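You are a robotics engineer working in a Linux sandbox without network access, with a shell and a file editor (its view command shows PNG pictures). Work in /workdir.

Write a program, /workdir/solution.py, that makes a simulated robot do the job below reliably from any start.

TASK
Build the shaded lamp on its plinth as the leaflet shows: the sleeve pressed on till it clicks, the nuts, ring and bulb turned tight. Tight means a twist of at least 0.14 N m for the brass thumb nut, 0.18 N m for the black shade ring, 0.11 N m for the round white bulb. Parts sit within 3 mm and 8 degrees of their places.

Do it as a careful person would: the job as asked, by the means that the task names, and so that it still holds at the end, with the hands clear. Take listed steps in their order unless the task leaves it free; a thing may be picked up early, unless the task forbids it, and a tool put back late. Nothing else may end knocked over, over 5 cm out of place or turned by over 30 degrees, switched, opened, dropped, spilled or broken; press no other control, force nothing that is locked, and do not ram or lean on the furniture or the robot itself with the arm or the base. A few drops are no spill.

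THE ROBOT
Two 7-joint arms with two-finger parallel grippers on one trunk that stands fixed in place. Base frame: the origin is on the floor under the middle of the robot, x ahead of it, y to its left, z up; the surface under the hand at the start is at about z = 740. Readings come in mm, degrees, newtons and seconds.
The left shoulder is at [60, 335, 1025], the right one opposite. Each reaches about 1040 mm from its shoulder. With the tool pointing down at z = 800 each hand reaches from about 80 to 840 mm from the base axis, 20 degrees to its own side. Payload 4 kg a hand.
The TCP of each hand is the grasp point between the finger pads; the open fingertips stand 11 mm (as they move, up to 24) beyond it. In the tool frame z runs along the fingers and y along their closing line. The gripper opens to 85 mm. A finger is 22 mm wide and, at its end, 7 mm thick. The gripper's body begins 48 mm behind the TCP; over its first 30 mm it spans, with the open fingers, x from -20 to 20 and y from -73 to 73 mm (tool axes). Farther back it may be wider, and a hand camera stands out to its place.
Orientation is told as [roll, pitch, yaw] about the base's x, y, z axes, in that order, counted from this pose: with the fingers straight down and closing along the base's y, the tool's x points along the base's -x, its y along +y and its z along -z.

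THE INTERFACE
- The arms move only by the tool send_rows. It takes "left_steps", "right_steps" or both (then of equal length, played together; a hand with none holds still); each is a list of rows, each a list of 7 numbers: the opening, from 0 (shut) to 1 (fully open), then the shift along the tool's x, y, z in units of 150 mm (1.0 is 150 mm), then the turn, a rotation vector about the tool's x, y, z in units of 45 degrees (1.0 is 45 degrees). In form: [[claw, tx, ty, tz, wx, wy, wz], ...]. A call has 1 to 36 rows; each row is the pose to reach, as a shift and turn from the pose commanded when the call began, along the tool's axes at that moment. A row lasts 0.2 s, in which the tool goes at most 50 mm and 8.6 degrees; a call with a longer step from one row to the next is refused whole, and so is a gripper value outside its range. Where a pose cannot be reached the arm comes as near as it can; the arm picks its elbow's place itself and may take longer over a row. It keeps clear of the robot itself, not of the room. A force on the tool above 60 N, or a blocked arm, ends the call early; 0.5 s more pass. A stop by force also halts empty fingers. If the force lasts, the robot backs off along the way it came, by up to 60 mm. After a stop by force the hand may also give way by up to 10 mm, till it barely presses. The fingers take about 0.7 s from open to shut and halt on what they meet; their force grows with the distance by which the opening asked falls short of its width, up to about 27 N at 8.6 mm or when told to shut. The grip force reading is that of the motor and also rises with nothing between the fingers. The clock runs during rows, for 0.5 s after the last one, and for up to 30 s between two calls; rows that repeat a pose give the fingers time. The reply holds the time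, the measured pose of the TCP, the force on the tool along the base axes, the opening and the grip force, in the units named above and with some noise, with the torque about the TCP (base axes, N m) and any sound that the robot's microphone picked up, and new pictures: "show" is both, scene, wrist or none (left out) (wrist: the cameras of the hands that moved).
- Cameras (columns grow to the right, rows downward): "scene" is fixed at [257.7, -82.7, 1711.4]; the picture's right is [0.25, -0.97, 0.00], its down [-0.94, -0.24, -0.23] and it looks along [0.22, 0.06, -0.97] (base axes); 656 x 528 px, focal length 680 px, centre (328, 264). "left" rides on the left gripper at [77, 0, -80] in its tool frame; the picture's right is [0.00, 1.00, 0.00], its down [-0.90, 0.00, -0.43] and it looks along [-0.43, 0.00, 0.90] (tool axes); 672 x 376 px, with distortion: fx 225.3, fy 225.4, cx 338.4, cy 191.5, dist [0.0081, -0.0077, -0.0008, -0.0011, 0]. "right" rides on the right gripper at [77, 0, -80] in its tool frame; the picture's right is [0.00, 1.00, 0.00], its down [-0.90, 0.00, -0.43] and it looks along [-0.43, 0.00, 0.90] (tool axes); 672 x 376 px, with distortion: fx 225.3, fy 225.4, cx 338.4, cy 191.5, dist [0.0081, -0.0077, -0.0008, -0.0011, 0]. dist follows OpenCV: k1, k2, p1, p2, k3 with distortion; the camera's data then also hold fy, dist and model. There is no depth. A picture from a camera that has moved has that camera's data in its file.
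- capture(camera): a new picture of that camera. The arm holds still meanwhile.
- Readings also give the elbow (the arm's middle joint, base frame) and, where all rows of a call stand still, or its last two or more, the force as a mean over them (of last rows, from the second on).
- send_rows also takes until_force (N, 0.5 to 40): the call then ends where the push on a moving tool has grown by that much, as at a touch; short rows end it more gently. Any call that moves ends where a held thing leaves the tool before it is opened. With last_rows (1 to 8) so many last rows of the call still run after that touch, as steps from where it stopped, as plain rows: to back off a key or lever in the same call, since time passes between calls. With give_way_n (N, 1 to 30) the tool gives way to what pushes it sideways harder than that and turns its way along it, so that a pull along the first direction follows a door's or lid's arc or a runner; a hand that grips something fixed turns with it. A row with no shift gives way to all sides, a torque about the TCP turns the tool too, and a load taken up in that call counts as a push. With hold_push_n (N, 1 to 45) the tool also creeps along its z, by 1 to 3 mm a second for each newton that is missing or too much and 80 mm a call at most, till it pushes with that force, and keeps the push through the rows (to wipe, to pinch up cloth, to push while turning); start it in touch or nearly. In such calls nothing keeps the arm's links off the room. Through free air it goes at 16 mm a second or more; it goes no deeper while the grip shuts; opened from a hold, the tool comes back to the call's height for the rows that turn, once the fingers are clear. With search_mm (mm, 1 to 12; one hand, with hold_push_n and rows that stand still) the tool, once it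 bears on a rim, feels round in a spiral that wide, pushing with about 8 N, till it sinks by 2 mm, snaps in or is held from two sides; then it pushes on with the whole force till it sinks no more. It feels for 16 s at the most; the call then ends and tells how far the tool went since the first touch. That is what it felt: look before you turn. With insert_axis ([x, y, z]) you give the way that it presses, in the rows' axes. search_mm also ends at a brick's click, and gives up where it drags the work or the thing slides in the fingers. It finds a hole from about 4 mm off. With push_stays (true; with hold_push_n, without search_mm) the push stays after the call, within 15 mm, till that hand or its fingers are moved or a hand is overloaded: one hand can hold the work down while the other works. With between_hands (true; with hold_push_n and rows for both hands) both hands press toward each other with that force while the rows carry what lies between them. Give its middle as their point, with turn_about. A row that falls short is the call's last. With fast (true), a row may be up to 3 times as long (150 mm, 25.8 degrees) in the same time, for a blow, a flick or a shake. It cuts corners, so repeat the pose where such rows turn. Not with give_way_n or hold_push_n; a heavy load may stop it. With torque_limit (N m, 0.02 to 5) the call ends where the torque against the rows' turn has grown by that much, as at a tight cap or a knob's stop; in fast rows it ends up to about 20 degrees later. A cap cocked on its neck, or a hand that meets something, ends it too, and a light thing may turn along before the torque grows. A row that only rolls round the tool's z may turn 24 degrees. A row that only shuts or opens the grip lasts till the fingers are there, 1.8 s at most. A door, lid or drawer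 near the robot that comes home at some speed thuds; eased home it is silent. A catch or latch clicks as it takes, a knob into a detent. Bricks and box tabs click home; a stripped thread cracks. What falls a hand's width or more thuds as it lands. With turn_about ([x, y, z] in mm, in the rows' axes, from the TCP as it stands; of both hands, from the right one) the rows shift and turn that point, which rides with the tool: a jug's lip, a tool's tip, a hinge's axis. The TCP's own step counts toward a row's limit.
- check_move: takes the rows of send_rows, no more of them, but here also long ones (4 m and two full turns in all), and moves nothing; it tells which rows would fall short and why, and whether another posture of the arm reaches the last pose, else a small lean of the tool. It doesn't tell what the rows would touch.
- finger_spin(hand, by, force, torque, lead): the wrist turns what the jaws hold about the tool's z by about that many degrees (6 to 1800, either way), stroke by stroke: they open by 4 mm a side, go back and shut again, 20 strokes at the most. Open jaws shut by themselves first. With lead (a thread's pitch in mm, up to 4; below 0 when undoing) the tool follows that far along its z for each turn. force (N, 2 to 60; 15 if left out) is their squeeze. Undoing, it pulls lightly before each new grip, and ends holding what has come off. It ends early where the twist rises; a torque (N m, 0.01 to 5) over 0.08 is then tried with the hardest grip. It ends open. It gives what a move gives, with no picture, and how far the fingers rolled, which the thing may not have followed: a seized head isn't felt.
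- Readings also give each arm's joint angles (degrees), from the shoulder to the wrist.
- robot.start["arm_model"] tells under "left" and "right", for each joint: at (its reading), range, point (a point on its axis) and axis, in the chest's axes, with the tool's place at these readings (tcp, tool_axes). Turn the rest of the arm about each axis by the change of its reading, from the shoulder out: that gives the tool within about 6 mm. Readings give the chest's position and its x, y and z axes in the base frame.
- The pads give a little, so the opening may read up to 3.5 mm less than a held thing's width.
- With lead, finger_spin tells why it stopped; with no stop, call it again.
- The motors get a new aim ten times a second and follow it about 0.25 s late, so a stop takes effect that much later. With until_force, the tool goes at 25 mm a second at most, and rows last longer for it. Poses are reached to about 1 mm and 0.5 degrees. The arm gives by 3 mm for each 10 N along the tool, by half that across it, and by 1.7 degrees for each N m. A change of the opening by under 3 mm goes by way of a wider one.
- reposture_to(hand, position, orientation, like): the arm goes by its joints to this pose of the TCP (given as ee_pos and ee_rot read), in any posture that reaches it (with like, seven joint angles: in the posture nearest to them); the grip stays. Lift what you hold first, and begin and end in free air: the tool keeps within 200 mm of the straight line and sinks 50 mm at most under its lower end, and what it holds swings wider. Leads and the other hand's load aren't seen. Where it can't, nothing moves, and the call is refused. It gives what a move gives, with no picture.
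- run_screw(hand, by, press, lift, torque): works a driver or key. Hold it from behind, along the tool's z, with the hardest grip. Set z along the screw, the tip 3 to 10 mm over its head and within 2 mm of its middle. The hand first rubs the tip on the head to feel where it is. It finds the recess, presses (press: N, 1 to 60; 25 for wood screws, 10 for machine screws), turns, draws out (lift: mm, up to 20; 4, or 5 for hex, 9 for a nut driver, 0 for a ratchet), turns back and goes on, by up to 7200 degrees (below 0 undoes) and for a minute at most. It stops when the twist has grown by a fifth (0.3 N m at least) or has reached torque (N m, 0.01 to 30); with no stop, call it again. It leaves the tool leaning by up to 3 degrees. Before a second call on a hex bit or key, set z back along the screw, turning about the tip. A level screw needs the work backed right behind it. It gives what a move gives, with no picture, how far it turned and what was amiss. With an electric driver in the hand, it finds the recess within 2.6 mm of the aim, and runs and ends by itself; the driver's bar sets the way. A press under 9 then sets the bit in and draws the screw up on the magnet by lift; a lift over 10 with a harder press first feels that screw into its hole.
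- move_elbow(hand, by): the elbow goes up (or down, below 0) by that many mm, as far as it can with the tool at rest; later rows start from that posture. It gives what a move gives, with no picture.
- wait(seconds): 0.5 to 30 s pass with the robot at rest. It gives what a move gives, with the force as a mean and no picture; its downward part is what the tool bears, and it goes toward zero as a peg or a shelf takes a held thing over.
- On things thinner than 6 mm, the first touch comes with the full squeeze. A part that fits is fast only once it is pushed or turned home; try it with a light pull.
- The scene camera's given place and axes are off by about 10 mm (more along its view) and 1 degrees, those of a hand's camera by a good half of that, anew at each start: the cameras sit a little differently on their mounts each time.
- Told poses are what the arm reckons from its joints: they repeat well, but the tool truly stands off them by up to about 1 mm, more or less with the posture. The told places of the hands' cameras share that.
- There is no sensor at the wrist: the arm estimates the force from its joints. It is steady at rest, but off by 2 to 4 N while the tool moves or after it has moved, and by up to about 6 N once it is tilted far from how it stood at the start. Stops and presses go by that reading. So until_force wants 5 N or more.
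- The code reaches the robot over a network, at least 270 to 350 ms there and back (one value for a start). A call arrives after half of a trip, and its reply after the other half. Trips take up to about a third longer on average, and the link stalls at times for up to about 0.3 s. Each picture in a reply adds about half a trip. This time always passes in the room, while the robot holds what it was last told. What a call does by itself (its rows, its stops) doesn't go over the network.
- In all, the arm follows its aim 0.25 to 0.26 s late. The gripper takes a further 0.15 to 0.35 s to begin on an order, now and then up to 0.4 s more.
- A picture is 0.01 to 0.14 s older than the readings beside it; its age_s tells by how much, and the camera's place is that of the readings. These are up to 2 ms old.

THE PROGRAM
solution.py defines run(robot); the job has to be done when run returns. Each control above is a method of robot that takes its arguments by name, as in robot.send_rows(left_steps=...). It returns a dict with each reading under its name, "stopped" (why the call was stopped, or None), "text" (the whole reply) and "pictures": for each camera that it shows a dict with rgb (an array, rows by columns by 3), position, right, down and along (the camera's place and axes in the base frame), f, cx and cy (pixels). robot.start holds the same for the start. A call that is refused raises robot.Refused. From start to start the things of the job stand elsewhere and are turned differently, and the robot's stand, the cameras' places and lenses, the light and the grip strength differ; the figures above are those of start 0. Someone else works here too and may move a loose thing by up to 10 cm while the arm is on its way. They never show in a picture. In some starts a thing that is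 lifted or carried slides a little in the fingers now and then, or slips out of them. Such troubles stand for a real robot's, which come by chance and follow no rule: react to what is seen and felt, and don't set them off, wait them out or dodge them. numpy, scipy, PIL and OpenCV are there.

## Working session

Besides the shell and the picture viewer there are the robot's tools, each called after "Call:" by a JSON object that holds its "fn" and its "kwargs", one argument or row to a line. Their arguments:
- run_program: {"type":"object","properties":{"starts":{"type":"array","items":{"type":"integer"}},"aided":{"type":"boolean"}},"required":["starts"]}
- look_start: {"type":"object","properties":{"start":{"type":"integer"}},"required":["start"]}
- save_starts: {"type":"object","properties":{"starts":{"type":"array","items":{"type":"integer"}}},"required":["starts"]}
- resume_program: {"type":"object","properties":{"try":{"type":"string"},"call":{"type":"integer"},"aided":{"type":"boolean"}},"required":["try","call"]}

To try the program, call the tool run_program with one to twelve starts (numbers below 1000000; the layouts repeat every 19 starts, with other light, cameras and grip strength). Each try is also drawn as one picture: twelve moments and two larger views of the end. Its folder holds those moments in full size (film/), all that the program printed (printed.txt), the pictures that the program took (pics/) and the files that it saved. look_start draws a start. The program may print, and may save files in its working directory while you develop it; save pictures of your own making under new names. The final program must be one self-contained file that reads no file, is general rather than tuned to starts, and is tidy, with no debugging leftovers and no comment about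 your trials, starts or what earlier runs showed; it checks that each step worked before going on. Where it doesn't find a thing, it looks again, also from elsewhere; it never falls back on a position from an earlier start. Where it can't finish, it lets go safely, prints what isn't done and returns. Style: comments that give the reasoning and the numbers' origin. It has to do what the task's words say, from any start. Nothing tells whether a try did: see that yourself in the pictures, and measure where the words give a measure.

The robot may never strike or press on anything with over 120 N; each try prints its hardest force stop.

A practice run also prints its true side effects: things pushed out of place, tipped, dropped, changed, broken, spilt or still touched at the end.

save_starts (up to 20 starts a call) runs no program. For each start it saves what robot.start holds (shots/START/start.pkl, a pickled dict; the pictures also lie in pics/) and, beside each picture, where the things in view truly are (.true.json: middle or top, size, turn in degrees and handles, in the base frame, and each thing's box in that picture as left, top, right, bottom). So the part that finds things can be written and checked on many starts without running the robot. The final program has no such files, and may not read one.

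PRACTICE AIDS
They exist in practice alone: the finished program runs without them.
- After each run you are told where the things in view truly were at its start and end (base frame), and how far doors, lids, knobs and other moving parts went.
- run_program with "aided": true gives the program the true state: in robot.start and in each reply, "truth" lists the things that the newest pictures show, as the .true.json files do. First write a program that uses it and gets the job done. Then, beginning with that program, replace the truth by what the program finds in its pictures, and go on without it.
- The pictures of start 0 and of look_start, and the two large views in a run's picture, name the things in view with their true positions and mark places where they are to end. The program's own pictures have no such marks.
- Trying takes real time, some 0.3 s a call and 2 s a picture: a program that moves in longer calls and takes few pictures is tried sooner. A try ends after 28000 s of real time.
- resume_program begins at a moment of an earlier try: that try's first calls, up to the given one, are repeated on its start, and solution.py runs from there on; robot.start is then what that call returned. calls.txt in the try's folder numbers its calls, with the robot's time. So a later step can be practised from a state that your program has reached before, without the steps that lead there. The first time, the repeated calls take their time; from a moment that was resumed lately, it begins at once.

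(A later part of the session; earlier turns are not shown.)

```bash
cd /workdir; cat dev/hooks.py dev/x_drop.py dev/lg.sh dev/lib.py dev/mk.sh
```

```text
# ======== development hooks
import builtins, time, os, traceback, pickle, resource
_log = open('log.txt', 'w'); _T0 = time.time(); _J = [None]
def L(*a): builtins.print('%4.0f/%4.0f' % (_J[0].link.reading['time'] if _J[0] else 0, time.time() - _T0), *a, file=_log, flush=True)
def print(*a): L('##', *a); (str(a[0]).startswith(('The lamp', 'Stopped', 'The hands')) and builtins.print(*[str(x)[:110] for x in a]))
def r1(x): return np.round(x, 1).tolist()
_KEY = {'plinth': 'lamp plinth', 'holder': 'porcelain', 'thumb nut': 'thumb nut', 'insert': 'contact insert', 'sleeve': 'sleeve', 'shade': 'enamel', 'shade ring': 'shade ring', 'bulb': 'white bulb'}
_TR = {}
def vs(part, pose):
    if pose is None: return 'NONE'
    c = pose(part.shape.height / 2 * UP); s = f'{r1(c)} tilt {pose.tilt:.0f}'
    T = [t for t in _TR.get('now', []) if _KEY[part.name] in t['name']]
    if T:
        t = min(T, key=lambda t: np.linalg.norm(c - t['centre'])); s += f" | err {r1(c - t['centre'])} true tilt {t['tilt']}"
    return s
_call = Link.__call__; _N = [0]; _JF = [5]
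def call(self, control, **kw):
    try: r = _call(self, control, **kw)
    except Trouble as t: L('  REFUSED', t); raise
    _N[0] += 1
    if r.get('truth'): _TR['now'] = r['truth']
    side = kw.get('hand') or kw.get('camera') or ('left' if 'left_steps' in kw else 'right' if 'right_steps' in kw else _J[0].arm.side)
    ex = [x[:170] for x in r['text'].split('\n') if not x.startswith(('left_', 'right_', 'time', 'chest', 'left joints', 'right joints', 'every row', 'stopped'))]
    if control == 'check_move':
        if ex: L('   check', ex)
    elif control == 'capture': L('   pic', side)
    else:
        g = self.reading; rows = kw.get(side + '_steps', [])
        L(f'   {_N[0]} {side[0].upper()} {control if control != "send_rows" else len(rows)}', 'f%d' % kw['until_force'] if 'until_force' in kw else '', g[side + '_ee_pos'], g[side + '_ee_rot'], 'F', g[side + '_ft_force'], 'Tz', g[side + '_torque'][2], 'w', g[side + '_grip_width'], g[side + '_finger_force'], 'j', np.round(g[side + '_joint angles']).astype(int).tolist()[_JF[0]:], (r['stopped'] or '').replace('the force on the tool changed by as much as was asked', 'TOUCH').replace('the commanded pose', 'cmd')[11:110], ex or '')
    return r
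Link.__call__ = call
_send = Arm.send
def send(self, rows, *a, **o):
    told = self.aim @ Pose(np.multiply(rows[-1][1:4], 150), turn(rows[-1][4:], 45))
    r = _send(self, rows, *a, **o); _E.append(self.pose.p - told.p)
    if not r and np.linalg.norm(_E[-1]) > 1.5: L('      off', r1(_E[-1]))
    return r
_E = []; Arm.send = send
_fit = fit; _F = [None]
def fit(shape, pose, views, *a, **k):
    r = _fit(shape, pose, views, *a, **k); _F[0] = r; _F.append(r); del _F[1:-6]; return r
_locate = locate
def locate(part, views, bench, others, places):
    t = time.time(); p = _locate(part, views, bench, others, places)
    L('  locate', part.name, places.shape[:2], vs(part, p), '%.1fs' % (time.time() - t)); return p
def hook(name, before=None, after=None):
    f = getattr(Job, name)
    def g(self, *a, **k):
        L(' >', name, *[x.name for x in a if isinstance(x, Part)])
        s = before(self, *a) if before else None
        try: r = f(self, *a, **k)
        except Trouble as t: L(' !', name, t); raise
        if after: L(' <', name, after(self, r, s, *a))
        return r
    setattr(Job, name, g)
hook('survey', after=lambda j, r, s: f'board {r1(j.bench.board.p)} foot {j.bench.foot.round(2)} mounts {[r1(a.mount) for a in j.arms]} plinth {r1(j.plinth.pose.p)}')
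hook('plan', after=lambda j, p, s, part: p and f'{p.arm.side} final {p.final} lean {angle(p.grasp.axis, -UP):.0f} grasp {r1(p.grasp.p)} open {p.opening:.0f} picktilt {angle((p.start @ p.grasp).axis, -UP):.0f} posture {r1(p.arm.posture(p.start @ p.grasp))} -> {r1(p.goal.p)} tilt {p.goal.tilt:.0f} posture {r1(p.arm.posture(p.goal @ p.hold))}')
hook('find_lamp', before=lambda j, part, *a: j.base_of(part).pose, after=lambda j, r, s, part, *a: f'{j.base_of(part).name} moved {r1(j.base_of(part).pose.p - s.p)} {s.gap(j.base_of(part).pose)[1]:.2f}deg share {_F[0][1]:.2f} n {_F[0][2]:.0f} ' + vs(j.base_of(part), j.base_of(part).pose))
hook('see_held', before=lambda j, v: j.arm.in_hand, after=lambda j, r, s, v: f'moved {r1(j.arm.in_hand(j.arm.held.shape.middle) - s(j.arm.held.shape.middle))} {angle(s.axis, j.arm.in_hand.axis):.1f}deg shares {[round(float(f[1]), 2) for f in _F[-4:]]} ' + vs(j.arm.held, j.arm.pose @ j.arm.in_hand))
hook('inspect', after=lambda j, r, s, part: f'left {r if r is None else round(float(r), 1)} shares {[round(float(f[1]), 2) for f in _F[-3:]]} ' + vs(part, part.pose))
hook('screw', after=lambda j, r, s, part, *a: f'tight {part.tight} left {part.left:.1f}')
hook('find_axis', after=lambda j, r, s, part: f'{np.round(r, 2)} was {r1(part.pose.p)} z {_F[0][0].p[2]:.1f} share {_F[0][1]:.2f} ' + vs(part, _F[0][0]))
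_tw = Arm.twist; _TW = []
def twist(self):
    _TW.append(_tw(self))
    if len(_TW) % 2 == 0: L('  PROOF', round(_TW[-2] - _TW[-1], 2), self.link.clicked)
    return _TW[-1]
Arm.twist = twist
for _n in ('pick_up', 'put_on', 'set_down', 'recover', 'look_round', 'click_home', 'straighten'): hook(_n)
def _state(j):
    P = lambda p: None if p is None else (p.p, p.R)
    return dict(board=P(j.bench.board), foot=j.bench.foot, things=[(P(t.pose), t.placed, t.home, t.left, t.tight) for t in [j.plinth] + j.parts], arm=j.arms.index(j.arm),
                arms=[(a.mount, a.mat, P(a.aim), a.opening, a.strength) for a in j.arms], clicked=j.link.clicked, n=_N[0])
def _load(j, f):
    s = pickle.load(open(f, 'rb')); P = lambda p: None if p is None else Pose(*p); b = P(s['board']); _N[0] = s['n']
    y = np.linspace(-100, 100, 40); j.bench = Bench(b, b(np.c_[s['foot'][0] + s['foot'][1] * y + 50 * math.tan(math.radians(36)), y, 0 * y + 50]))
    for t, (p, *r) in zip([j.plinth] + j.parts, s['things']): t.pose = P(p); t.placed, t.home, t.left, t.tight = r
    for a, (m, mat, aim, o, st) in zip(j.arms, s['arms']): a.mount, a.mat, a.aim, a.opening, a.strength = m, mat, P(aim), o, st
    j.arm, j.link.clicked = j.arms[s['arm']], s['clicked']
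_mount = Job.mount
def mount(self, part):
    pickle.dump(_state(self), open(f'state_{_N[0]}.pkl', 'wb')); L('=== mount', part.name, 'at call', _N[0]); _mount(self, part)
Job.mount = mount
_init = Job.__init__
def init(self, robot): _init(self, robot); _J[0] = self
Job.__init__ = init
_run = run
def run(robot):
    try: _run(robot)
    except Exception: L(traceback.format_exc()); builtins.print(traceback.format_exc()[-600:])
    L('aim error median', np.median(np.abs(_E), 0).round(2))
_find = Job.find
def find(self, part, views):
    if views and _TR.get('now') and (part.pose is None or part.pose.tilt > 3 or any(_KEY[part.name] in t['name'] and (t['tilt'] > 3 or np.linalg.norm(part.pose(part.shape.height / 2 * UP) - t['centre']) > 6 and part.shape is not NUT) for t in _TR['now']) or part.shape in (NUT, INSERT)):
        V = [dict(rgb=cv2.imencode('.png', v.rgb)[1], f=v.f, centre=v.centre, K=v.K, size=v.size, pose=(v.pose.p, v.pose.R), free=v.free, mat=v.mat) for v in views]
        pickle.dump(dict(state=_state(self), part=self.parts.index(part), views=V, truth=_TR['now']), open(f'find_{_N[0]}.pkl', 'wb'))
    return _find(self, part, views)
Job.find = find

# ---- stress test: forced drops, little screwing, dumps for offline work
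_ST = int(re.findall(r'\d+', os.getcwd())[-1]) if re.findall(r'\d+', os.getcwd()) else 0
_RNG = np.random.default_rng(); _DROPS = {}; _ARMED = [False]; DROPS = 2
_put = Job.put_on
def put_on(self, part, spun):
    _ARMED[0] = _DROPS.get(id(part), 0) < (1 if part.shape in (HOLDER, SHADE, RING, NUT) else DROPS)
    if _ARMED[0]: _DROPS[id(part)] = _DROPS.get(id(part), 0) + 1
    return _put(self, part, spun)
Job.put_on = put_on
_send2 = Arm.send
def send(self, rows, *a, **o):
    if _ARMED[0] and self.held:
        _ARMED[0] = False; k = int(_RNG.integers(min(len(rows) - 1, max(2, len(rows) // 3)), len(rows)))
        rows = [list(r) for r in rows[:k + 3]]
        for r in rows[k:]: r[0] = (self.width + 10) / 85
        L('DROP', self.held.name, k, len(rows)); _send2(self, rows, '.')
        if not self.held.shape is BULB: self.opening = self.width; self.grip(0)
        else: self.link.reading[self.side + '_grip_width'] = 0; self.opening = 0
        raise Trouble('the held thing left the tool (forced)')
    return _send2(self, rows, *a, **o)
Arm.send = send
_screw, _inspect = Job.screw, Job.inspect
def ladder(self, part):
    self.reach_round(part, 0); arm = self.arm; arm.move(Pose([*self.find_axis(part), arm.aim.p[2]], arm.aim.R))
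    for limit in (0.14, 0.2, 0.26, 0.32, 0.4):
        arm.grip(29)
        if arm.wound > 60: arm.roll((-130 - arm.wound) / 0.9)
        arm.squeeze(20.4, 19); L('LADDER', limit, arm.grip_force, [round(arm.roll(45, 0, 4, torque_limit=limit)) for _ in range(2)])
    arm.grip(29); arm.roll(-arm.wound)
    for t in (0.2, 0.3):
        r = arm.link('finger_spin', hand=arm.side, by=90, force=15, torque=t, lead=0.01); L('LADDER spin', t, r['stopped']); arm.aim = arm.pose; arm.opening = arm.width
    self.draw_off(part)
def screw(self, part, seen):
    if part is self.parts[1]:
        _screw(self, part, seen)
        if part.tight and _RNG.random() < 0.5: ladder(self, part)
    else: part.tight = True
def inspect(self, part):
    r = _inspect(self, part); return 0 if r is not None and part.tight and part is not self.parts[1] else r
Job.screw, Job.inspect = screw, inspect
#!/bin/bash
# lg.sh RUN_startS [from_time to_time]: short log (no moves) or full log between robot times
f=/workdir/runs/$1/log.txt
if [ -z "$2" ]; then grep -v -E '^ *[0-9]+/ *[0-9]+ +([0-9]+ [LR] |pic|> (plan|find_lamp|see_held|look_round|inspect|put_on|screw))' $f | sed -E 's/^ *([0-9]+)\/ *[0-9]+ +/\1 /; s/, /,/g; s/true tilt/tt/' | cut -c1-${W:-200}
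else awk -F/ -v a=$2 -v b=$3 '$1+0>=a && $1+0<=b' $f | grep -v -E ' pic |> (plan|find_lamp|see_held)' | sed -E 's/^ *([0-9]+)\/ *[0-9]+ +/\1 /; s/, /,/g; s/true tilt/tt/; s/hand\): //' | cut -c1-${W:-260}; fi
import sys,json,glob,os,pickle,time
exec(''.join(open(f).read() for f in sorted(glob.glob('/workdir/dev/src/*.py'))))
def loadpic(f):
    d=json.load(open(f.replace('.png','.json'))); d['rgb']=cv2.imread(f)[:,:,::-1].copy(); return d
CAM=Pose([77,0,-80],np.array([[0,1,0],[-0.9024,0,-0.4309],[-0.4309,0,0.9024]]).T)
def mkview(f,mount=np.zeros(6),w=85):
    v=View(loadpic(f),mount); v.file=f; v.tool=v.told@CAM.inverse(); v.w=w
    return v
def getviews(run,side,cal=slice(1,8)):
    V=[mkview(f) for f in sorted(glob.glob(f'/workdir/runs/{run}/pics/*_{side}.png'))]
    cf=f'/workdir/w/cal_{run}_{side}.npy'
    if os.path.exists(cf): m=np.load(cf)
    else:
        m=calibrate(V[cal])[0]; np.save(cf,m)
    for v in V: v.remount(m); blockhand(v)
    return V,m
def draw(v,items,c,half,out=300,gamma=0.8):
    uv,d=v.project(np.array(c,float)); s=out/(2*half*225/d)
    M=np.array([[-s,0,out/2+s*uv[0]],[0,-s,out/2+s*uv[1]]])
    im=cv2.warpAffine(np.ascontiguousarray((255*(v.rgb/255.)**gamma).astype(np.uint8)[:,:,::-1]),M,(out,out),flags=cv2.INTER_CUBIC)
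    for shape,pose in items:
        rows=shape.outline(pose.inverse()(v.pose.p)); p,d=v.project(pose(rows[:,:3])); ok=v.sees(p,d)
        for q,o in zip(p@M[:,:2].T+M[:,2],ok): cv2.circle(im,(int(q[0]*16),int(q[1]*16)),14,(255,0,255) if o else (255,128,0),-1,cv2.LINE_AA,4)
    return im
def sheet(ims,n,f='/workdir/w/a.png'):
    ims=list(ims)+[np.zeros_like(ims[0])]*(-len(ims)%n)
    cv2.imwrite(f,np.vstack([np.hstack(ims[i:i+n]) for i in range(0,len(ims),n)]))
SH={'thumb nut':NUT,'contact insert':INSERT,'sleeve':SLEEVE,'shade ring':RING,'white bulb':BULB,'porcelain':HOLDER,'enamel':SHADE}
def truth(st):
    T={}
    for f in glob.glob(f'/workdir/shots/{st%19}/pics/*.true.json'):
        j=json.load(open(f))
        for x in j if isinstance(j,list) else j['things']: T[(x['name'],tuple(x['centre']))]=x
    T=list(T.values())
    b=[t for t in T if t['name']=='shaded lamp work board'][0]
    B=Pose([*b['centre'][:2],752],turn(UP,b['yaw']+90))
    return T,B

def blockhand(v,w=85):
    for slab in hand_slabs(w)[:5]: v.block(v.tool(slab.reshape(-1,3)))
def views(run,lo,hi,w=40):
    s=pickle.load(open(sorted(glob.glob(f'/workdir/runs/{run}/state_*.pkl'))[0],'rb')); out=[]
    for f in sorted(glob.glob(f'/workdir/runs/{run}/pics/*.png')):
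        n,side=os.path.basename(f)[:-4].split('_')
        if side!='scene' and lo<=int(n)<=hi:
            m,mat=s['arms'][side=='right'][:2]; v=mkview(f,m); v.mat=mat; blockhand(v,w); out.append(v)
    return out
def loadstate(run,n=None):
    fs=sorted(glob.glob(f'/workdir/runs/{run}/state_*.pkl'),key=lambda f:int(f.split('_')[-1][:-4]))
    s=pickle.load(open(fs[0] if n is None else f'/workdir/runs/{run}/state_{n}.pkl','rb')); P=lambda p:None if p is None else Pose(*p); b=P(s['board'])
    j=Job.__new__(Job); j.parts=kit(); j.plinth=Part('plinth',PLINTH,'wood',(0,0,0),0,None,home=True); j.arm=type('A',(),{'held':None})
    y=np.linspace(-100,100,40); j.bench=Bench(b,b(np.c_[s['foot'][0]+s['foot'][1]*y+50*math.tan(math.radians(36)),y,0*y+50]))
    for t,(p,*r) in zip([j.plinth]+j.parts,s['things']): t.pose=P(p); t.placed,t.home,t.left,t.tight=r
    return j
def rate(part,pose,V,j):
    shape=part.shape; others=j.things(part); middle=pose(shape.middle)
    near=sorted((v for v in V if v.sees(*v.project(middle))),key=lambda v:np.linalg.norm(v.pose.p-middle))[:6]
    pose,share,amount=fit(shape,pose,near,(3,3,1),reach=3,covers=[o for o in others if o.shape is not PLINTH])
    sc,col=likeness(part,pose(shape.middle)[None],pose.R[None],V); gap=j.bench.relief(others)(pose(shape.rims)).min()
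    return f'{pose(shape.middle).round(1)} tilt {pose.tilt:.0f} score {sc[0]:.2f} col {col[0]:.2f} share {share:.2f} amount {amount/max(len(near),1):.0f} n {len(near)} gap {gap:.1f}'
def at(part,c,axis): R=swing(UP,unit(np.array(axis,float))); return Pose(np.array(c)-R@part.shape.middle,R)
#!/bin/bash
# mk.sh [extra files]: solution.py = sources + extras
cd /workdir; cat dev/src/*.py "$@" > solution.py; python -c "import ast;ast.parse(open('solution.py').read())" && wc -l solution.py
```

```bash
cd /workdir; for s in 137 138 141; do echo "=== $s"; W=170 dev/lg.sh 032_start$s | awk '/=== mount/{m=1} m' | head -48; done
```

```text
=== 137
68 === mount holder at call 34
68 > pick_up holder
95 < plan left final True lean 0 grasp [0.0,0.0,23.8] open 62 picktilt 0 posture [46.5,35.4,383.2] -> [425.3,60.3,774.2] tilt 0 posture [-21.6,45.2,464.5]
106 locate holder (10,10) [438.6,322.2,759.3] tilt 0 | err [0.6,0.2,0.3] tt 0 1.5s
106 < plan left final True lean 0 grasp [0.0,0.0,23.8] open 62 picktilt 0 posture [46.1,35.5,383.7] -> [425.3,60.3,774.2] tilt 0 posture [-21.6,45.2,464.5]
115 DROP holder 14 16
122 ! put_on the held thing left the tool (forced)
122 ## The holder is not on yet: the held thing left the tool (forced).
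122 > recover
122 > straighten
129 === mount holder at call 51
129 > pick_up holder
129 < plan left final True lean 0 grasp [0.0,0.0,23.8] open 62 picktilt 0 posture [-32.8,54.5,523.7] -> [425.3,60.3,774.2] tilt 0 posture [-21.6,45.2,464.5]
140 locate holder (10,10) [501.8,65.5,772.4] tilt 14 | err [-0.2,-2.5,13.4] tt 39 1.3s
140 < plan left final True lean 0 grasp [30.0,0.0,25.8] open 62 picktilt 14 posture [-27.1,65.5,550.9] -> [425.3,60.3,774.2] tilt 0 posture [-23.2,43.8,447.8]
148 locate holder (10,10) [502.6,66.0,764.3] tilt 13 | err [0.6,-2.0,5.3] tt 39 1.4s
148 < plan None
152 ! pick_up neither hand can get at the holder
152 ## The holder is not on yet: neither hand can get at the holder.
152 > recover
152 > straighten
160 === mount holder at call 69
160 > pick_up holder
160 < plan None
169 locate holder (10,10) NONE 1.3s
169 locate holder (87,87) NONE 1.4s
190 locate holder (120,192) NONE 2.1s
215 locate holder (120,192) NONE 2.7s
243 locate holder (120,192) NONE 3.0s
273 locate holder (120,192) NONE 3.2s
273 ! pick_up the holder is not to be seen
273 ## The holder is not on yet: the holder is not to be seen.
273 > recover
273 > straighten
291 === mount holder at call 136
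291 > pick_up holder
309 locate holder (120,192) NONE 1.5s
326 off [0.5,-1.0,-1.1]
336 locate holder (120,192) NONE 2.9s
365 locate holder (120,192) NONE 3.0s
396 locate holder (120,192) NONE 2.9s
396 ! pick_up the holder is not to be seen
396 ## The holder is not on yet: the holder is not to be seen.
396 > recover
396 > straighten
412 === mount holder at call 197
412 > pick_up holder
414 off [-0.4,1.1,1.1]
=== 138
56 === mount holder at call 34
56 > pick_up holder
84 < plan left final True lean 0 grasp [0.0,0.0,23.8] open 62 picktilt 0 posture [-42.7,49.5,528.8] -> [524.5,-39.2,774.6] tilt 0 posture [-32.8,60.5,602.0]
93 locate holder (10,10) [550.4,145.9,758.9] tilt 0 | err [0.4,0.9,-0.1] tt 0 4.9s
93 < plan left final True lean 0 grasp [0.0,0.0,23.8] open 62 picktilt 0 posture [-42.8,49.5,529.1] -> [524.5,-39.2,774.6] tilt 0 posture [-32.8,60.5,602.0]
103 DROP holder 8 11
108 ! put_on the held thing left the tool (forced)
108 ## The holder is not on yet: the held thing left the tool (forced).
108 > recover
108 > straighten
116 === mount holder at call 51
116 > pick_up holder
116 < plan left final True lean 0 grasp [0.0,0.0,23.8] open 62 picktilt 0 posture [-41.5,67.7,642.0] -> [524.5,-39.2,774.6] tilt 0 posture [-32.8,60.5,602.0]
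121 off [-0.9,-0.4,-1.4]
124 off [-0.9,0.7,-1.2]
126 off [-1.5,0.4,-1.1]
126 locate holder (10,11) [587.9,9.5,774.6] tilt 15 | err [0.9,-1.5,3.6] tt 41 1.1s
126 < plan left final True lean 0 grasp [0.0,0.0,25.8] open 62 picktilt 15 posture [-52.2,87.2,695.1] -> [524.5,-39.2,774.6] tilt 0 posture [-32.8,60.7,602.2]
133 locate holder (10,11) [587.1,10.3,774.9] tilt 9 | err [0.1,-0.7,3.9] tt 41 1.0s
133 < plan left final True lean 0 grasp [0.0,0.0,25.8] open 62 picktilt 9 posture [-48.5,76.7,667.0] -> [524.5,-39.2,774.6] tilt 0 posture [-32.8,60.7,602.2]
146 ! pick_up the fingers closed to 0.0 mm on the holder
146 ## The holder is not on yet: the fingers closed to 0.0 mm on the holder.
146 > recover
146 > straighten
153 === mount holder at call 74
153 > pick_up holder
153 < plan left final True lean 0 grasp [0.0,0.0,25.8] open 62 picktilt 9 posture [-48.5,76.7,667.0] -> [524.5,-39.2,774.6] tilt 0 posture [-32.8,60.7,602.2]
161 off [-1.1,0.0,-1.0]
164 locate holder (10,11) [608.9,7.8,757.4] tilt 13 | err [0.9,-0.2,2.4] tt 20 1.3s
164 locate thumb nut (87,87) [616.1,75.1,750.8] tilt 86 | err [1.1,0.1,0.8] tt 90 0.5s
164 < plan left final True lean 0 grasp [30.0,0.0,25.8] open 52 picktilt 13 posture [-50.4,84.8,692.2] -> [524.5,-39.2,774.6] tilt 0 posture [-33.5,58.4,584.1]
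174 locate holder (10,10) [608.7,7.3,757.4] tilt 10 | err [0.7,-0.7,2.4] tt 20 2.8s
174 < plan left final False lean 20 grasp [-20.7,0.0,34.7] open 52 picktilt 20 posture [-55.6,62.0,650.7] -> [424.2,-154.2,752.2] tilt 0 posture [-26.2,32.1,546.3]
188 ! pick_up the fingers closed to 0.0 mm on the holder
188 ## The holder is not on yet: the fingers closed to 0.0 mm on the holder.
188 > recover
189 > straighten
196 === mount holder at call 98
196 > pick_up holder
196 < plan left final False lean 20 grasp [-20.7,0.0,34.7] open 52 picktilt 20 posture [-55.6,62.0,650.7] -> [424.2,-154.2,752.2] tilt 0 posture [-26.2,32.1,546.3]
202 off [0.1,1.3,0.8]
208 locate holder (10,10) [608.5,10.0,756.0] tilt 21 | err [0.5,1.0,1.0] tt 20 1.0s
208 < plan None
211 ! pick_up neither hand can get at the holder
211 ## The holder is not on yet: neither hand can get at the holder.
211 > recover
211 > straighten
219 === mount holder at call 109
=== 141
52 === mount holder at call 34
52 > pick_up holder
52 < plan right final True lean 0 grasp [0.0,0.0,23.8] open 62 picktilt 0 posture [17.9,69.6,670.8] -> [525.4,-40.6,774.2] tilt 0 posture [35.1,54.9,556.8]
84 locate holder (10,10) [555.2,114.5,759.2] tilt 0 | err [1.2,-0.5,0.2] tt 0 1.5s
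84 < plan right final True lean 0 grasp [0.0,0.0,23.8] open 62 picktilt 0 posture [17.7,69.8,671.6] -> [525.4,-40.6,774.2] tilt 0 posture [35.1,54.9,556.8]
93 DROP holder 11 12
99 ! put_on the held thing left the tool (forced)
99 ## The holder is not on yet: the held thing left the tool (forced).
99 > recover
99 > straighten
107 === mount holder at call 50
107 > pick_up holder
107 < plan right final True lean 0 grasp [0.0,0.0,23.8] open 62 picktilt 0 posture [44.0,65.6,617.9] -> [525.4,-40.6,774.2] tilt 0 posture [35.1,54.9,556.8]
116 locate holder (10,10) [601.9,-41.1,767.5] tilt 0 | err [0.9,-0.1,8.5] tt 39 1.5s
116 < plan right final False lean 30 grasp [-15.1,0.0,37.9] open 52 picktilt 30 posture [81.1,40.6,570.2] -> [525.0,109.4,752.1] tilt 0 posture [60.0,28.6,556.8]
127 locate holder (10,10) [602.0,-41.3,766.0] tilt 6 | err [1.0,-0.3,7.0] tt 39 1.1s
133 < plan left final False lean 50 grasp [2.6,0.0,41.0] open 52 picktilt 52 posture [50.2,31.7,538.1] -> [525.0,109.4,752.1] tilt 0 posture [46.2,35.8,466.0]
147 locate holder (10,10) NONE 2.8s
147 locate holder (87,87) [553.4,-166.1,769.1] tilt 12 | err [-47.6,-125.1,10.1] tt 39 1.7s
157 < plan right final False lean 20 grasp [-21.4,0.0,32.9] open 62 picktilt 30 posture [116.7,47.4,528.3] -> [525.0,109.4,752.1] tilt 0 posture [43.1,40.0,590.1]
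165 off [-0.7,-0.6,-1.3]
167 locate holder (10,10) NONE 1.3s
167 locate holder (87,87) NONE 1.2s
175 off [0.2,-0.2,-1.5]
181 off [0.1,1.7,-0.8]
193 locate holder (120,192) NONE 2.4s
206 off [1.3,0.2,1.0]
224 locate holder (120,192) NONE 2.9s
241 off [-0.0,1.0,-1.4]
253 locate holder (120,192) NONE 3.0s
283 locate holder (120,192) NONE 3.2s
283 ! pick_up the holder is not to be seen
283 ## The holder is not on yet: the holder is not to be seen.
283 > recover
283 > straighten
300 === mount holder at call 150
300 > pick_up holder
302 off [-1.1,-1.8,0.4]
305 off [-1.4,-1.0,0.6]
319 locate holder (120,192) NONE 1.6s
328 off [0.2,0.7,-1.4]
344 locate holder (120,192) NONE 2.9s
373 locate holder (120,192) NONE 2.8s
384 off [-0.4,1.1,-1.2]
401 locate holder (120,192) NONE 2.7s
401 ! pick_up the holder is not to be seen
401 ## The holder is not on yet: the holder is not to be seen.
401 > recover
```

```bash
cd /workdir; for s in 140 143 146 147; do echo "=== $s"; W=150 dev/lg.sh 032_start$s | awk '/=== mount/{m=1} m' | grep -v -E ' off \[|> recover|> straighten|> pick_up|## The .* not on yet|find_lamp|< see_held|=== mount' | sed -E 's/posture \[[^]]*\]//g; s/\([0-9]+,[0-9]+\)//' | head -62; done
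```

```text
=== 140
51 < plan right final True lean 0 grasp [30.0,0.0,23.8] open 52 picktilt 0  -> [525.9,59.8,774.4] tilt 0 posture [32.7,59.9,
81 locate holder  [512.8,171.6,759.2] tilt 0 | err [-0.2,0.6,0.2] tt 0 2.2s
81 < plan right final True lean 0 grasp [30.0,0.0,23.8] open 62 picktilt 0  -> [525.9,59.8,774.4] tilt 0 posture [32.7,59.9,
91 ! pick_up the fingers met something on the way to the holder
105 < plan right final True lean 0 grasp [-30.0,0.0,23.8] open 62 picktilt 0  -> [525.9,59.8,774.4] tilt 0 posture [31.9,65.
114 locate holder  NONE 1.4s
114 locate holder  NONE 0.7s
136 locate holder  [513.6,171.3,758.7] tilt 0 | err [0.6,0.3,-0.3] tt 0 2.2s
136 < plan right final True lean 0 grasp [30.0,0.0,23.8] open 62 picktilt 0  -> [525.9,59.8,774.4] tilt 0 posture [32.7,59.9
148 locate holder  [512.9,171.5,759.3] tilt 0 | err [-0.1,0.5,0.3] tt 0 1.4s
148 < plan right final True lean 0 grasp [30.0,0.0,23.8] open 62 picktilt 0  -> [525.9,59.8,774.4] tilt 0 posture [32.7,59.9
157 ! pick_up the fingers met something on the way to the holder
171 < plan right final True lean 0 grasp [-30.0,0.0,23.8] open 62 picktilt 0  -> [525.9,59.8,774.4] tilt 0 posture [31.9,65.
181 locate holder  NONE 0.7s
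181 locate holder  NONE 0.6s
204 locate holder  [513.8,171.2,758.7] tilt 0 | err [0.8,0.2,-0.3] tt 0 3.7s
204 < plan right final True lean 0 grasp [30.0,0.0,23.8] open 62 picktilt 0  -> [525.9,59.8,774.4] tilt 0 posture [32.7,59.9
216 locate holder  [512.8,171.3,759.0] tilt 0 | err [-0.2,0.3,0.0] tt 0 1.7s
216 < plan right final True lean 0 grasp [30.0,0.0,23.8] open 62 picktilt 0  -> [525.9,59.8,774.4] tilt 0 posture [32.7,59.9
225 DROP holder 9 12
230 ! put_on the held thing left the tool (forced)
240 < plan right final True lean 0 grasp [0.0,0.0,23.8] open 62 picktilt 0  -> [525.9,59.8,774.4] tilt 0 posture [32.2,62.5,61
249 locate holder  [490.3,112.8,780.9] tilt 0 | err [0.3,-0.2,-0.1] tt 0 1.5s
249 < plan right final True lean 0 grasp [15.0,0.0,23.8] open 62 picktilt 0  -> [525.9,59.8,774.4] tilt 0 posture [32.4,61.2
282 < inspect left -1.0 shares [0.63,0.63,0.63] [525.1,59.7,780.4] tilt 0 | err [1.1,-0.3,-0.6] tt 0
282 ## The holder is on.
282 < plan right final True lean 0 grasp [4.0,0.0,29.0] open 40 picktilt 0  -> [525.4,14.7,780.4] tilt 0 posture [19.0,59.6,5
292 locate thumb nut  [366.4,279.0,758.3] tilt 0 | err [0.4,-0.0,0.3] tt 0 0.9s
292 < plan right final True lean 0 grasp [4.0,0.0,29.0] open 40 picktilt 0  -> [525.4,14.7,780.4] tilt 0 posture [19.0,59.6,5
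301 DROP thumb nut 11 14
307 ! put_on the held thing left the tool (forced)
316 < plan right final True lean 0 grasp [4.0,0.0,29.0] open 40 picktilt 0  -> [525.4,14.7,780.4] tilt 0 posture [49.2,59.8,5
326 locate thumb nut  NONE 0.7s
326 locate thumb nut  [427.7,123.5,758.4] tilt 0 | err [0.7,-0.5,0.4] tt 0 0.6s
326 < plan right final True lean 0 grasp [4.0,0.0,29.0] open 40 picktilt 0  -> [525.4,14.7,780.4] tilt 0 posture [49.2,59.8,5
334 locate thumb nut  [428.0,123.4,757.6] tilt 0 | err [1.0,-0.6,-0.4] tt 0 0.7s
334 < plan right final True lean 0 grasp [4.0,0.0,29.0] open 40 picktilt 0  -> [525.4,14.7,780.4] tilt 0 posture [49.2,59.8,5
367 < inspect left 4.2 shares [0.27,0.67,0.67] [526.1,15.6,790.6] tilt 0 | err [0.1,0.6,-0.4] tt 0
373 > find_axis thumb nut
380 < find_axis [526.13  15.02] was [526.1,15.6,784.6] z 785.7 share 0.69 [526.1,15.0,791.7] tilt 0 | err [0.1,0.0,0.7] tt 0
517 < screw tight True left -0.3
525 < inspect left -0.0 shares [0.71,0.7,0.32] [524.3,15.8,786.4] tilt 0 | err [0.3,0.8,0.4] tt 0
525 ## The thumb nut is on.
533 < plan left final False lean 60 grasp [-14.2,0.0,25.4] open 40 picktilt 13  -> [421.9,96.1,753.5] tilt 15 posture [50.0
543 locate thumb nut  [608.5,116.6,750.6] tilt 67 | err [1.5,-0.4,0.6] tt 67 0.6s
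543 check ['left hand would fall short: row 28,29,30,31,32,33,34,35 (row 28: joint 7 at its end (1 is at the shoulder); short by 1.0 mm and 82.0 degre
543 check ['left hand would fall short: row 28,29,30,31 (row 28: joint 6,7 at its end (1 is at the shoulder); short by 1.0 mm and 89.0 degrees; anothe
543 check ['left hand would fall short: row 16,17,18,19 (row 16: joint 7 at its end (1 is at the shoulder); short by 3.0 mm and 75.0 degrees; another 
543 check ['left hand would fall short: row 16,17,18,19 (row 16: joint 7 at its end (1 is at the shoulder); short by 3.0 mm and 75.0 degrees; another 
543 check ['left hand would fall short: row 28,29,30,31,32,33,34,35 (row 28: joint 7 at its end (1 is at the shoulder); short by 1.0 mm and 82.0 degre
543 check ['left hand would fall short: row 30,31,32,33 (row 30: joint 7 at its end (1 is at the shoulder); short by 2.0 mm and 89.0 degrees; another 
543 check ['left hand would fall short: row 30,31,32,33 (row 30: joint 7 at its end (1 is at the shoulder); short by 2.0 mm and 89.0 degrees; another 
543 check ['left hand would fall short: row 28,29,30,31 (row 28: joint 6,7 at its end (1 is at the shoulder); short by 1.0 mm and 89.0 degrees; anothe
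543 check ['left hand would fall short: row 16,17,18,19 (row 16: joint 7 at its end (1 is at the shoulder); short by 3.0 mm and 75.0 degrees; another 
543 check ['left hand would fall short: row 28,29,30,31,32,33,34,35 (row 28: joint 7 at its end (1 is at the shoulder); short by 1.0 mm and 81.0 degre
543 check ['left hand would fall short: row 16,17,18,19 (row 16: joint 7 at its end (1 is at the shoulder); short by 3.0 mm and 75.0 degrees; another 
543 check ['left hand would fall short: row 30,31,32,33 (row 30: joint 7 at its end (1 is at the shoulder); short by 1.0 mm and 89.0 degrees; another 
543 check ['left hand would fall short: row 28,29,30,31,32,33,34,35 (row 28: joint 7 at its end (1 is at the shoulder); short by 1.0 mm and 81.0 degre
543 check ['left hand would fall short: row 28,29,30,31 (row 28: joint 6,7 at its end (1 is at the shoulder); short by 1.0 mm and 89.0 degrees; anothe
543 check ['left hand would fall short: row 16,17,18,19 (row 16: joint 7 at its end (1 is at the shoulder); short by 3.0 mm and 75.0 degrees; another 
543 check ['left hand would fall short: row 28,29,30,31,32,33,34,35 (row 28: joint 7 at its end (1 is at the shoulder); short by 1.0 mm and 82.0 degre
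543 check ['left hand would fall short: row 30,31,32,33 (row 30: joint 7 at its end (1 is at the shoulder); short by 2.0 mm and 89.0 degrees; another 
=== 143
83 < plan left final True lean 0 grasp [0.0,0.0,23.8] open 62 picktilt 0  -> [611.4,61.6,774.3] tilt 0 posture [-1.8,63.3,621.
92 locate holder  [498.6,209.5,759.7] tilt 0 | err [-0.4,0.5,0.7] tt 0 4.4s
92 < plan left final True lean 0 grasp [0.0,0.0,23.8] open 62 picktilt 0  -> [611.4,61.6,774.3] tilt 0 posture [-1.8,63.3,621.
102 DROP holder 4 7
106 ! put_on the held thing left the tool (forced)
114 < plan left final True lean 0 grasp [0.0,0.0,23.8] open 62 picktilt 0  -> [611.4,61.6,774.3] tilt 0 posture [-1.8,63.3,62
124 locate holder  NONE 1.2s
124 locate holder  NONE 0.8s
147 locate holder  [546.1,180.5,765.6] tilt 8 | err [0.1,1.5,0.6] tt 9 2.7s
147 < plan left final True lean 0 grasp [0.0,0.0,23.8] open 62 picktilt 8  -> [611.4,61.6,774.3] tilt 0 posture [-1.8,63.3,62
159 locate holder  [546.5,180.4,765.3] tilt 9 | err [0.5,1.4,0.3] tt 9 1.0s
159 < plan left final True lean 0 grasp [0.0,0.0,23.8] open 62 picktilt 9  -> [611.4,61.6,774.3] tilt 0 posture [-1.8,63.3,6
192 < inspect left 0.3 shares [0.58,0.58,0.58] [612.0,61.4,781.6] tilt 0 | err [-0.0,0.4,0.6] tt 0
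192 ## The holder is on.
192 < plan left final True lean 0 grasp [0.0,0.0,29.0] open 40 picktilt 0  -> [643.8,29.6,780.2] tilt 0 posture [10.2,71.5,66
202 locate thumb nut  [489.5,125.9,758.1] tilt 0 | err [0.5,1.9,0.1] tt 0 0.7s
202 < plan left final True lean 0 grasp [0.0,0.0,29.0] open 40 picktilt 0  -> [643.8,29.6,780.2] tilt 0 posture [10.2,71.5,66
209 DROP thumb nut 10 12
214 ! put_on the held thing left the tool (forced)
225 < plan left final True lean 0 grasp [0.0,0.0,29.0] open 40 picktilt 0  -> [643.8,29.6,780.2] tilt 0 posture [-19.8,71.5
234 locate thumb nut  NONE 1.0s
234 locate thumb nut  [693.6,115.6,746.6] tilt 0 | err [-0.4,1.6,0.6] tt 0 0.6s
234 < plan left final True lean 0 grasp [0.0,0.0,29.0] open 40 picktilt 0  -> [643.8,29.6,780.2] tilt 0 posture [-19.8,71.5
241 locate thumb nut  [693.5,115.4,746.2] tilt 0 | err [-0.5,1.4,0.2] tt 0 1.1s
241 < plan left final True lean 0 grasp [0.0,0.0,29.0] open 40 picktilt 0  -> [643.8,29.6,780.2] tilt 0 posture [-19.8,71.5
273 < inspect left 5.6 shares [0.27,0.68,0.68] [643.8,28.7,791.8] tilt 0 | err [-0.2,1.7,0.8] tt 0
279 > find_axis thumb nut
284 < find_axis [644.27  28.57] was [643.8,28.7,785.8] z 785.3 share 0.63 [644.3,28.6,791.3] tilt 0 | err [0.3,1.6,0.3] tt 0
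424 < screw tight True left -0.3
432 < inspect left 0.9 shares [0.65,0.64,0.16] [643.2,28.6,787.1] tilt 0 | err [-0.8,1.6,1.1] tt 0
432 ## The thumb nut is on.
432 < plan left final False lean 50 grasp [12.5,0.0,28.9] open 30 picktilt 15  -> [495.2,108.9,753.6] tilt 15 posture [-110.
446 locate thumb nut  [577.9,-162.6,750.4] tilt 60 | err [0.9,2.4,0.4] tt 57 1.3s
446 < plan left final False lean 50 grasp [12.5,0.0,28.9] open 30 picktilt 16  -> [495.2,108.9,753.6] tilt 15 posture [-110.
458 > set_down
469 < plan left final True lean 0 grasp [0.0,0.0,29.0] open 40 picktilt 10  -> [580.8,93.5,780.3] tilt 0 posture [-16.1,59.0
477 locate thumb nut  [495.7,107.4,758.3] tilt 0 | err [-0.3,1.4,0.3] tt 0 0.8s
477 < plan left final True lean 0 grasp [0.0,0.0,29.0] open 40 picktilt 0  -> [580.8,93.5,780.3] tilt 0 posture [-16.1,59.0,
485 DROP thumb nut 4 7
489 ! put_on the held thing left the tool (forced)
499 < plan left final True lean 0 grasp [0.0,0.0,29.0] open 40 picktilt 0  -> [580.8,93.5,780.3] tilt 0 posture [-16.1,59.0
508 locate thumb nut  [512.9,82.1,758.8] tilt 0 | err [-0.1,2.1,0.8] tt 0 0.7s
508 < plan left final True lean 0 grasp [0.0,0.0,29.0] open 40 picktilt 0  -> [580.8,93.5,780.3] tilt 0 posture [-16.1,59.0
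517 locate thumb nut  [513.1,82.0,758.4] tilt 0 | err [0.1,2.0,0.4] tt 0 0.7s
517 < plan left final True lean 0 grasp [0.0,0.0,29.0] open 40 picktilt 0  -> [580.8,93.5,780.3] tilt 0 posture [-16.1,59.0
552 < inspect left 5.5 shares [0.25,0.61,0.66] [580.1,93.9,791.8] tilt 0 | err [1.1,0.9,0.8] tt 0
558 < inspect left 5.3 shares [0.25,0.56,0.67] [580.2,93.8,791.6] tilt 0 | err [1.2,0.8,0.6] tt 0
558 ## The thumb nut is on.
558 < plan left final True lean 0 grasp [0.0,0.0,34.1] open 46 picktilt 0  -> [611.6,61.5,780.6] tilt 0 posture [12.0,65.2,62
566 locate insert  [392.0,90.1,762.5] tilt 0 | err [0.0,1.1,1.5] tt 0 0.5s
566 < plan left final True lean 0 grasp [0.0,0.0,34.1] open 46 picktilt 0  -> [611.6,61.5,780.6] tilt 0 posture [12.0,65.2,62
574 DROP insert 6 9
578 ! put_on the held thing left the tool (forced)
588 < plan left final True lean 0 grasp [0.0,0.0,34.1] open 46 picktilt 0  -> [611.6,61.5,780.6] tilt 0 posture [-93.0,65.2
596 locate insert  NONE 0.2s
596 locate insert  [472.5,68.7,762.6] tilt 0 | err [-0.5,1.7,1.6] tt 0 0.5s
596 < plan left final True lean 0 grasp [0.0,0.0,34.1] open 46 picktilt 0  -> [611.6,61.5,780.6] tilt 0 posture [-18.0,65.2,
605 locate insert  [472.9,68.3,762.2] tilt 0 | err [-0.1,1.3,1.2] tt 0 0.5s
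605 < plan left final True lean 0 grasp [0.0,0.0,34.1] open 46 picktilt 0  -> [611.6,61.5,780.6] tilt 0 posture [-18.0,65.2,
613 DROP insert 8 10
618 ! put_on the held thing left the tool (forced)
627 < plan left final True lean 0 grasp [0.0,0.0,34.1] open 46 picktilt 0  -> [611.6,61.5,780.6] tilt 0 posture [-93.0,65.2
=== 146
86 < plan left final True lean 0 grasp [0.0,0.0,23.8] open 62 picktilt 0  -> [525.3,59.1,775.3] tilt 0 posture [-36.0,53.9,5
96 locate holder  [588.1,278.8,759.5] tilt 0 | err [2.1,-2.2,0.5] tt 0 1.6s
96 < plan left final True lean 0 grasp [0.0,0.0,23.8] open 62 picktilt 0  -> [525.3,59.1,775.3] tilt 0 posture [-36.0,53.9,5
105 DROP holder 8 11
110 ! put_on the held thing left the tool (forced)
117 < plan left final True lean 0 grasp [0.0,0.0,23.8] open 62 picktilt 0  -> [525.3,59.1,775.3] tilt 0 posture [-36.0,53.9,
126 locate holder  [598.1,149.5,759.8] tilt 9 | err [1.1,-2.5,0.8] tt 9 1.4s
126 < plan left final True lean 0 grasp [0.0,0.0,25.8] open 52 picktilt 9  -> [525.3,59.1,775.3] tilt 0 posture [-36.1,54.1,
136 locate holder  [598.0,149.7,759.1] tilt 8 | err [1.0,-2.3,0.1] tt 9 1.4s
136 < plan left final True lean 0 grasp [0.0,0.0,25.8] open 52 picktilt 8  -> [525.3,59.1,775.3] tilt 0 posture [-36.1,54.1,
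168 < inspect left -0.8 shares [0.62,0.62,0.62] [526.2,57.9,781.5] tilt 0 | err [0.2,-3.1,0.5] tt 0
168 ## The holder is on.
168 < plan left final True lean 0 grasp [0.0,0.0,29.0] open 40 picktilt 10  -> [526.0,12.9,781.2] tilt 0 posture [-34.7,58.1
176 locate thumb nut  [463.6,-38.9,758.2] tilt 0 | err [0.6,-1.9,0.2] tt 0 0.7s
176 < plan left final True lean 0 grasp [0.0,0.0,29.0] open 40 picktilt 0  -> [526.0,12.9,781.2] tilt 0 posture [-19.7,58.1,
184 DROP thumb nut 5 7
189 ! put_on the held thing left the tool (forced)
198 < plan left final True lean 0 grasp [0.0,0.0,29.0] open 40 picktilt 0  -> [526.0,12.9,781.2] tilt 0 posture [-64.7,58.1,
206 locate thumb nut  [466.0,-12.5,758.6] tilt 0 | err [1.0,-2.5,0.6] tt 0 0.7s
206 < plan left final True lean 0 grasp [-4.0,0.0,29.0] open 40 picktilt 0  -> [526.0,12.9,781.2] tilt 0 posture [-64.4,58.2
214 locate thumb nut  [465.9,-12.6,759.1] tilt 0 | err [0.9,-2.6,1.1] tt 0 0.8s
214 < plan left final True lean 0 grasp [-4.0,0.0,29.0] open 40 picktilt 0  -> [526.0,12.9,781.2] tilt 0 posture [-64.4,58.2
246 < inspect left 4.6 shares [0.72,0.72,0.72] [526.0,12.3,791.8] tilt 0 | err [1.0,-1.7,0.8] tt 0
252 > find_axis thumb nut
256 < find_axis [526.15  11.61] was [526.0,12.3,785.8] z 785.4 share 0.52 [526.1,11.6,791.4] tilt 0 | err [1.1,-2.4,0.4] tt 0
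398 < screw tight True left -0.3
402 > find_axis thumb nut
407 < find_axis [526.02  12.35] was [526.0,12.3,785.8] z 786.9 share 0.19 [526.1,12.8,792.9] tilt 0 | err [1.1,-1.2,6.9] tt 0
416 LADDER 0.14 22.5 [36,5]
429 LADDER 0.2 22.2 [45,45]
439 LADDER 0.26 22.0 [44,1]
451 LADDER 0.32 21.6 [45,45]
471 LADDER 0.4 21.5 [45,45]
486 LADDER spin 0.2 the twist at the wrist rose to the torque asked for
494 LADDER spin 0.3 None
504 < inspect left -0.4 shares [0.71,0.7,0.19] [525.0,12.5,786.8] tilt 0 | err [1.0,-1.5,0.8] tt 0
504 ## The thumb nut is on.
512 < plan right final False lean 50 grasp [17.6,0.0,22.8] open 30 picktilt 24  -> [476.0,-57.6,753.5] tilt 15 posture [113.2,
523 locate thumb nut  [341.2,242.1,749.0] tilt 34 | err [0.2,0.1,-0.0] tt 38 0.5s
523 check ['right hand would fall short: row 7,8,9,10 (row 7: the arm would meet the other arm; short by 8.0 mm and 10.0 degrees; another posture of t
523 check ['right hand would fall short: row 7,8,9,10 (row 7: the arm would meet the other arm; short by 8.0 mm and 10.0 degrees; another posture of t
523 check ['right hand would fall short: row 8,9,10,11,12 (row 8: the arm would meet the other arm; short by 3.0 mm and 5.0 degrees; another posture o
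523 check ['right hand would fall short: row 8,9,10,11,12 (row 8: the arm would meet the other arm; short by 3.0 mm and 5.0 degrees; another posture o
523 < plan right final False lean 20 grasp [7.9,0.0,29.6] open 40 picktilt 19  -> [475.2,-56.3,751.9] tilt 0 posture [89.5,41
537 > set_down
540 ! set_down stopped in row 8 (right hand): the held thing left the tool; the commanded pose is now the measured one
548 < plan right final False lean 0 grasp [0.0,0.0,29.0] open 40 picktilt 28  -> [475.2,-56.3,751.9] tilt 0 posture [56.4,47.
558 locate thumb nut  NONE 0.6s
558 locate thumb nut  [340.1,218.2,750.4] tilt 92 | err [1.1,0.2,0.4] tt 90 0.5s
558 < plan right final False lean 50 grasp [22.8,0.0,16.7] open 40 picktilt 44  -> [476.0,-57.6,757.4] tilt 15 posture [113.6
569 locate thumb nut  [339.3,217.7,751.2] tilt 90 | err [0.3,-0.3,1.2] tt 90 1.1s
569 < plan right final False lean 50 grasp [22.8,0.0,16.7] open 40 picktilt 42  -> [476.0,-57.6,757.4] tilt 15 posture [113.6
581 > set_down
593 < plan right final False lean 0 grasp [0.0,0.0,29.0] open 40 picktilt 15  -> [475.2,-56.3,751.9] tilt 0 posture [26.4,47.
602 locate thumb nut  [476.2,-56.6,758.2] tilt 0 | err [0.2,-0.6,0.2] tt 0 0.7s
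602 < plan right final True lean 0 grasp [0.0,0.0,29.0] open 40 picktilt 0  -> [527.1,102.5,781.3] tilt 0 posture [46.1,68.2,
610 DROP thumb nut 8 10
615 ! put_on the held thing left the tool (forced)
624 < plan right final True lean 0 grasp [0.0,0.0,29.0] open 40 picktilt 0  -> [527.1,102.5,781.3] tilt 0 posture [61.1,68.2,
634 locate thumb nut  [452.9,68.6,762.6] tilt 92 | err [0.9,-0.4,0.6] tt 90 0.6s
634 < plan right final False lean 70 grasp [21.6,0.0,15.9] open 40 picktilt 26  -> [476.0,-57.6,756.1] tilt 15 posture [133.0
648 locate thumb nut  [452.4,69.0,763.2] tilt 95 | err [0.4,0.0,1.2] tt 90 0.6s
=== 147
77 < plan left final True lean 0 grasp [0.0,0.0,23.8] open 62 picktilt 0  -> [574.9,-39.4,774.6] tilt 0 posture [-39.1,66.5,
86 locate holder  [625.3,161.4,759.1] tilt 0 | err [-0.7,0.4,0.1] tt 0 1.5s
86 < plan left final True lean 0 grasp [0.0,0.0,23.8] open 62 picktilt 0  -> [574.9,-39.4,774.6] tilt 0 posture [-39.1,66.5,
95 DROP holder 8 11
100 ! put_on the held thing left the tool (forced)
107 < plan left final True lean 0 grasp [0.0,0.0,23.8] open 62 picktilt 0  -> [574.9,-39.4,774.6] tilt 0 posture [-39.1,66.5
117 locate holder  NONE 1.3s
117 locate holder  [628.4,86.2,760.7] tilt 0 | err [-0.6,-0.8,1.7] tt 0 1.2s
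117 < plan left final True lean 0 grasp [0.0,0.0,23.8] open 62 picktilt 0  -> [574.9,-39.4,774.6] tilt 0 posture [-39.1,66.5
126 locate holder  [628.0,87.3,759.5] tilt 0 | err [-1.0,0.3,0.5] tt 0 1.5s
126 < plan left final True lean 0 grasp [0.0,0.0,23.8] open 62 picktilt 0  -> [574.9,-39.4,774.6] tilt 0 posture [-39.1,66.5
207 < inspect left -0.3 shares [0.58,0.58,0.57] [574.2,-40.0,781.2] tilt 0 | err [-0.8,1.0,0.2] tt 0
207 ## The holder is on.
207 < plan left final True lean 0 grasp [0.0,0.0,29.0] open 40 picktilt 0  -> [574.2,-85.0,780.6] tilt 0 posture [-53.8,72.5
216 locate thumb nut  [533.3,167.6,758.4] tilt 0 | err [-0.7,0.6,0.4] tt 0 0.7s
216 < plan left final True lean 0 grasp [0.0,0.0,29.0] open 40 picktilt 0  -> [574.2,-85.0,780.6] tilt 0 posture [-53.8,72.5
224 DROP thumb nut 5 8
228 ! put_on the held thing left the tool (forced)
236 < plan left final True lean 0 grasp [0.0,0.0,29.0] open 40 picktilt 0  -> [574.2,-85.0,780.6] tilt 0 posture [-53.8,72.
245 locate thumb nut  NONE 0.7s
245 locate thumb nut  [527.3,100.1,758.4] tilt 0 | err [-0.7,1.1,0.4] tt 0 0.6s
245 < plan left final True lean 0 grasp [0.0,0.0,29.0] open 40 picktilt 0  -> [574.2,-85.0,780.6] tilt 0 posture [-23.8,72.5,
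255 locate thumb nut  [527.3,99.2,758.7] tilt 0 | err [-0.7,0.2,0.7] tt 0 0.7s
255 < plan left final True lean 0 grasp [0.0,0.0,29.0] open 40 picktilt 0  -> [574.2,-85.0,780.6] tilt 0 posture [-23.8,72.5,
266 ! pick_up the fingers closed to 0.0 mm on the thumb nut
278 < plan left final True lean 0 grasp [0.0,0.0,29.0] open 40 picktilt 0  -> [574.2,-85.0,780.6] tilt 0 posture [-23.8,72.5,
288 locate thumb nut  NONE 0.4s
288 locate thumb nut  [532.8,164.3,759.0] tilt 0 | err [-0.2,0.3,1.0] tt 0 0.6s
288 < plan left final True lean 0 grasp [0.0,0.0,29.0] open 40 picktilt 0  -> [574.2,-85.0,780.6] tilt 0 posture [-23.8,72.5,
296 locate thumb nut  [532.6,164.3,758.7] tilt 0 | err [-0.4,0.3,0.7] tt 0 0.7s
296 < plan left final True lean 0 grasp [0.0,0.0,29.0] open 40 picktilt 0  -> [574.2,-85.0,780.6] tilt 0 posture [-23.8,72.5,
329 < inspect left 5.0 shares [0.38,0.73,0.73] [575.0,-84.0,791.5] tilt 0 | err [0.0,1.0,0.5] tt 0
335 > find_axis thumb nut
339 < find_axis [575.78 -84.58] was [575.0,-84.0,785.5] z 785.4 share 0.49 [575.8,-84.6,791.4] tilt 0 | err [0.8,0.4,0.4] tt 0
484 < screw tight True left -0.3
488 > find_axis thumb nut
493 < find_axis [575.02 -84.03] was [575.0,-84.0,785.5] z 786.6 share 0.15 [574.9,-83.0,792.6] tilt 0 | err [-1.1,2.0,6.6] tt 0
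502 LADDER 0.14 22.1 [1,25]
508 LADDER 0.2 18.9 [1,3]
518 LADDER 0.26 18.5 [45,7]
529 LADDER 0.32 22.6 [45,45]
540 LADDER 0.4 22.1 [45,45]
556 LADDER spin 0.2 the twist at the wrist rose to the torque asked for
568 LADDER spin 0.3 the twist at the wrist rose to the torque asked for
578 < inspect left 0.1 shares [0.74,0.74,0.19] [574.0,-84.3,786.7] tilt 0 | err [-1.0,0.7,0.7] tt 0
578 ## The thumb nut is on.
578 < plan left final True lean 0 grasp [0.0,0.0,29.0] open 40 picktilt 0  -> [573.4,5.7,780.6] tilt 0 posture [-24.8,63.7,617
587 locate thumb nut  [419.6,163.5,758.5] tilt 0 | err [-0.4,0.5,0.5] tt 0 0.6s
587 < plan left final True lean 0 grasp [0.0,0.0,29.0] open 40 picktilt 0  -> [573.4,5.7,780.6] tilt 0 posture [-24.8,63.7,617
595 DROP thumb nut 4 7
599 ! put_on the held thing left the tool (forced)
608 < plan left final True lean 0 grasp [0.0,0.0,29.0] open 40 picktilt 0  -> [573.4,5.7,780.6] tilt 0 posture [-54.8,63.7,6
616 locate thumb nut  NONE 0.6s
616 locate thumb nut  [436.3,131.3,757.9] tilt 0 | err [0.3,1.3,-0.1] tt 0 0.5s
616 < plan left final True lean 0 grasp [4.0,0.0,29.0] open 40 picktilt 0  -> [573.4,5.7,780.6] tilt 0 posture [-9.7,63.2,613
626 locate thumb nut  [435.9,130.2,759.0] tilt 0 | err [-0.1,0.2,1.0] tt 0 0.6s
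626 < plan left final True lean 0 grasp [4.0,0.0,29.0] open 40 picktilt 0  -> [573.4,5.7,780.6] tilt 0 posture [-9.7,63.2,613
659 < inspect left 5.1 shares [0.27,0.7,0.71] [574.0,5.4,791.7] tilt 0 | err [-1.0,-0.6,0.7] tt 0
665 < inspect left 5.1 shares [0.28,0.69,0.7] [574.0,5.5,791.8] tilt 0 | err [-1.0,-0.5,0.8] tt 0
665 ## The thumb nut is on.
665 < plan left final True lean 0 grasp [0.0,0.0,34.1] open 46 picktilt 0  -> [574.1,-39.5,780.2] tilt 0 posture [-9.1,68.2,
672 locate insert  [551.5,89.6,761.9] tilt 0 | err [-0.5,0.6,0.9] tt 0 0.7s
```

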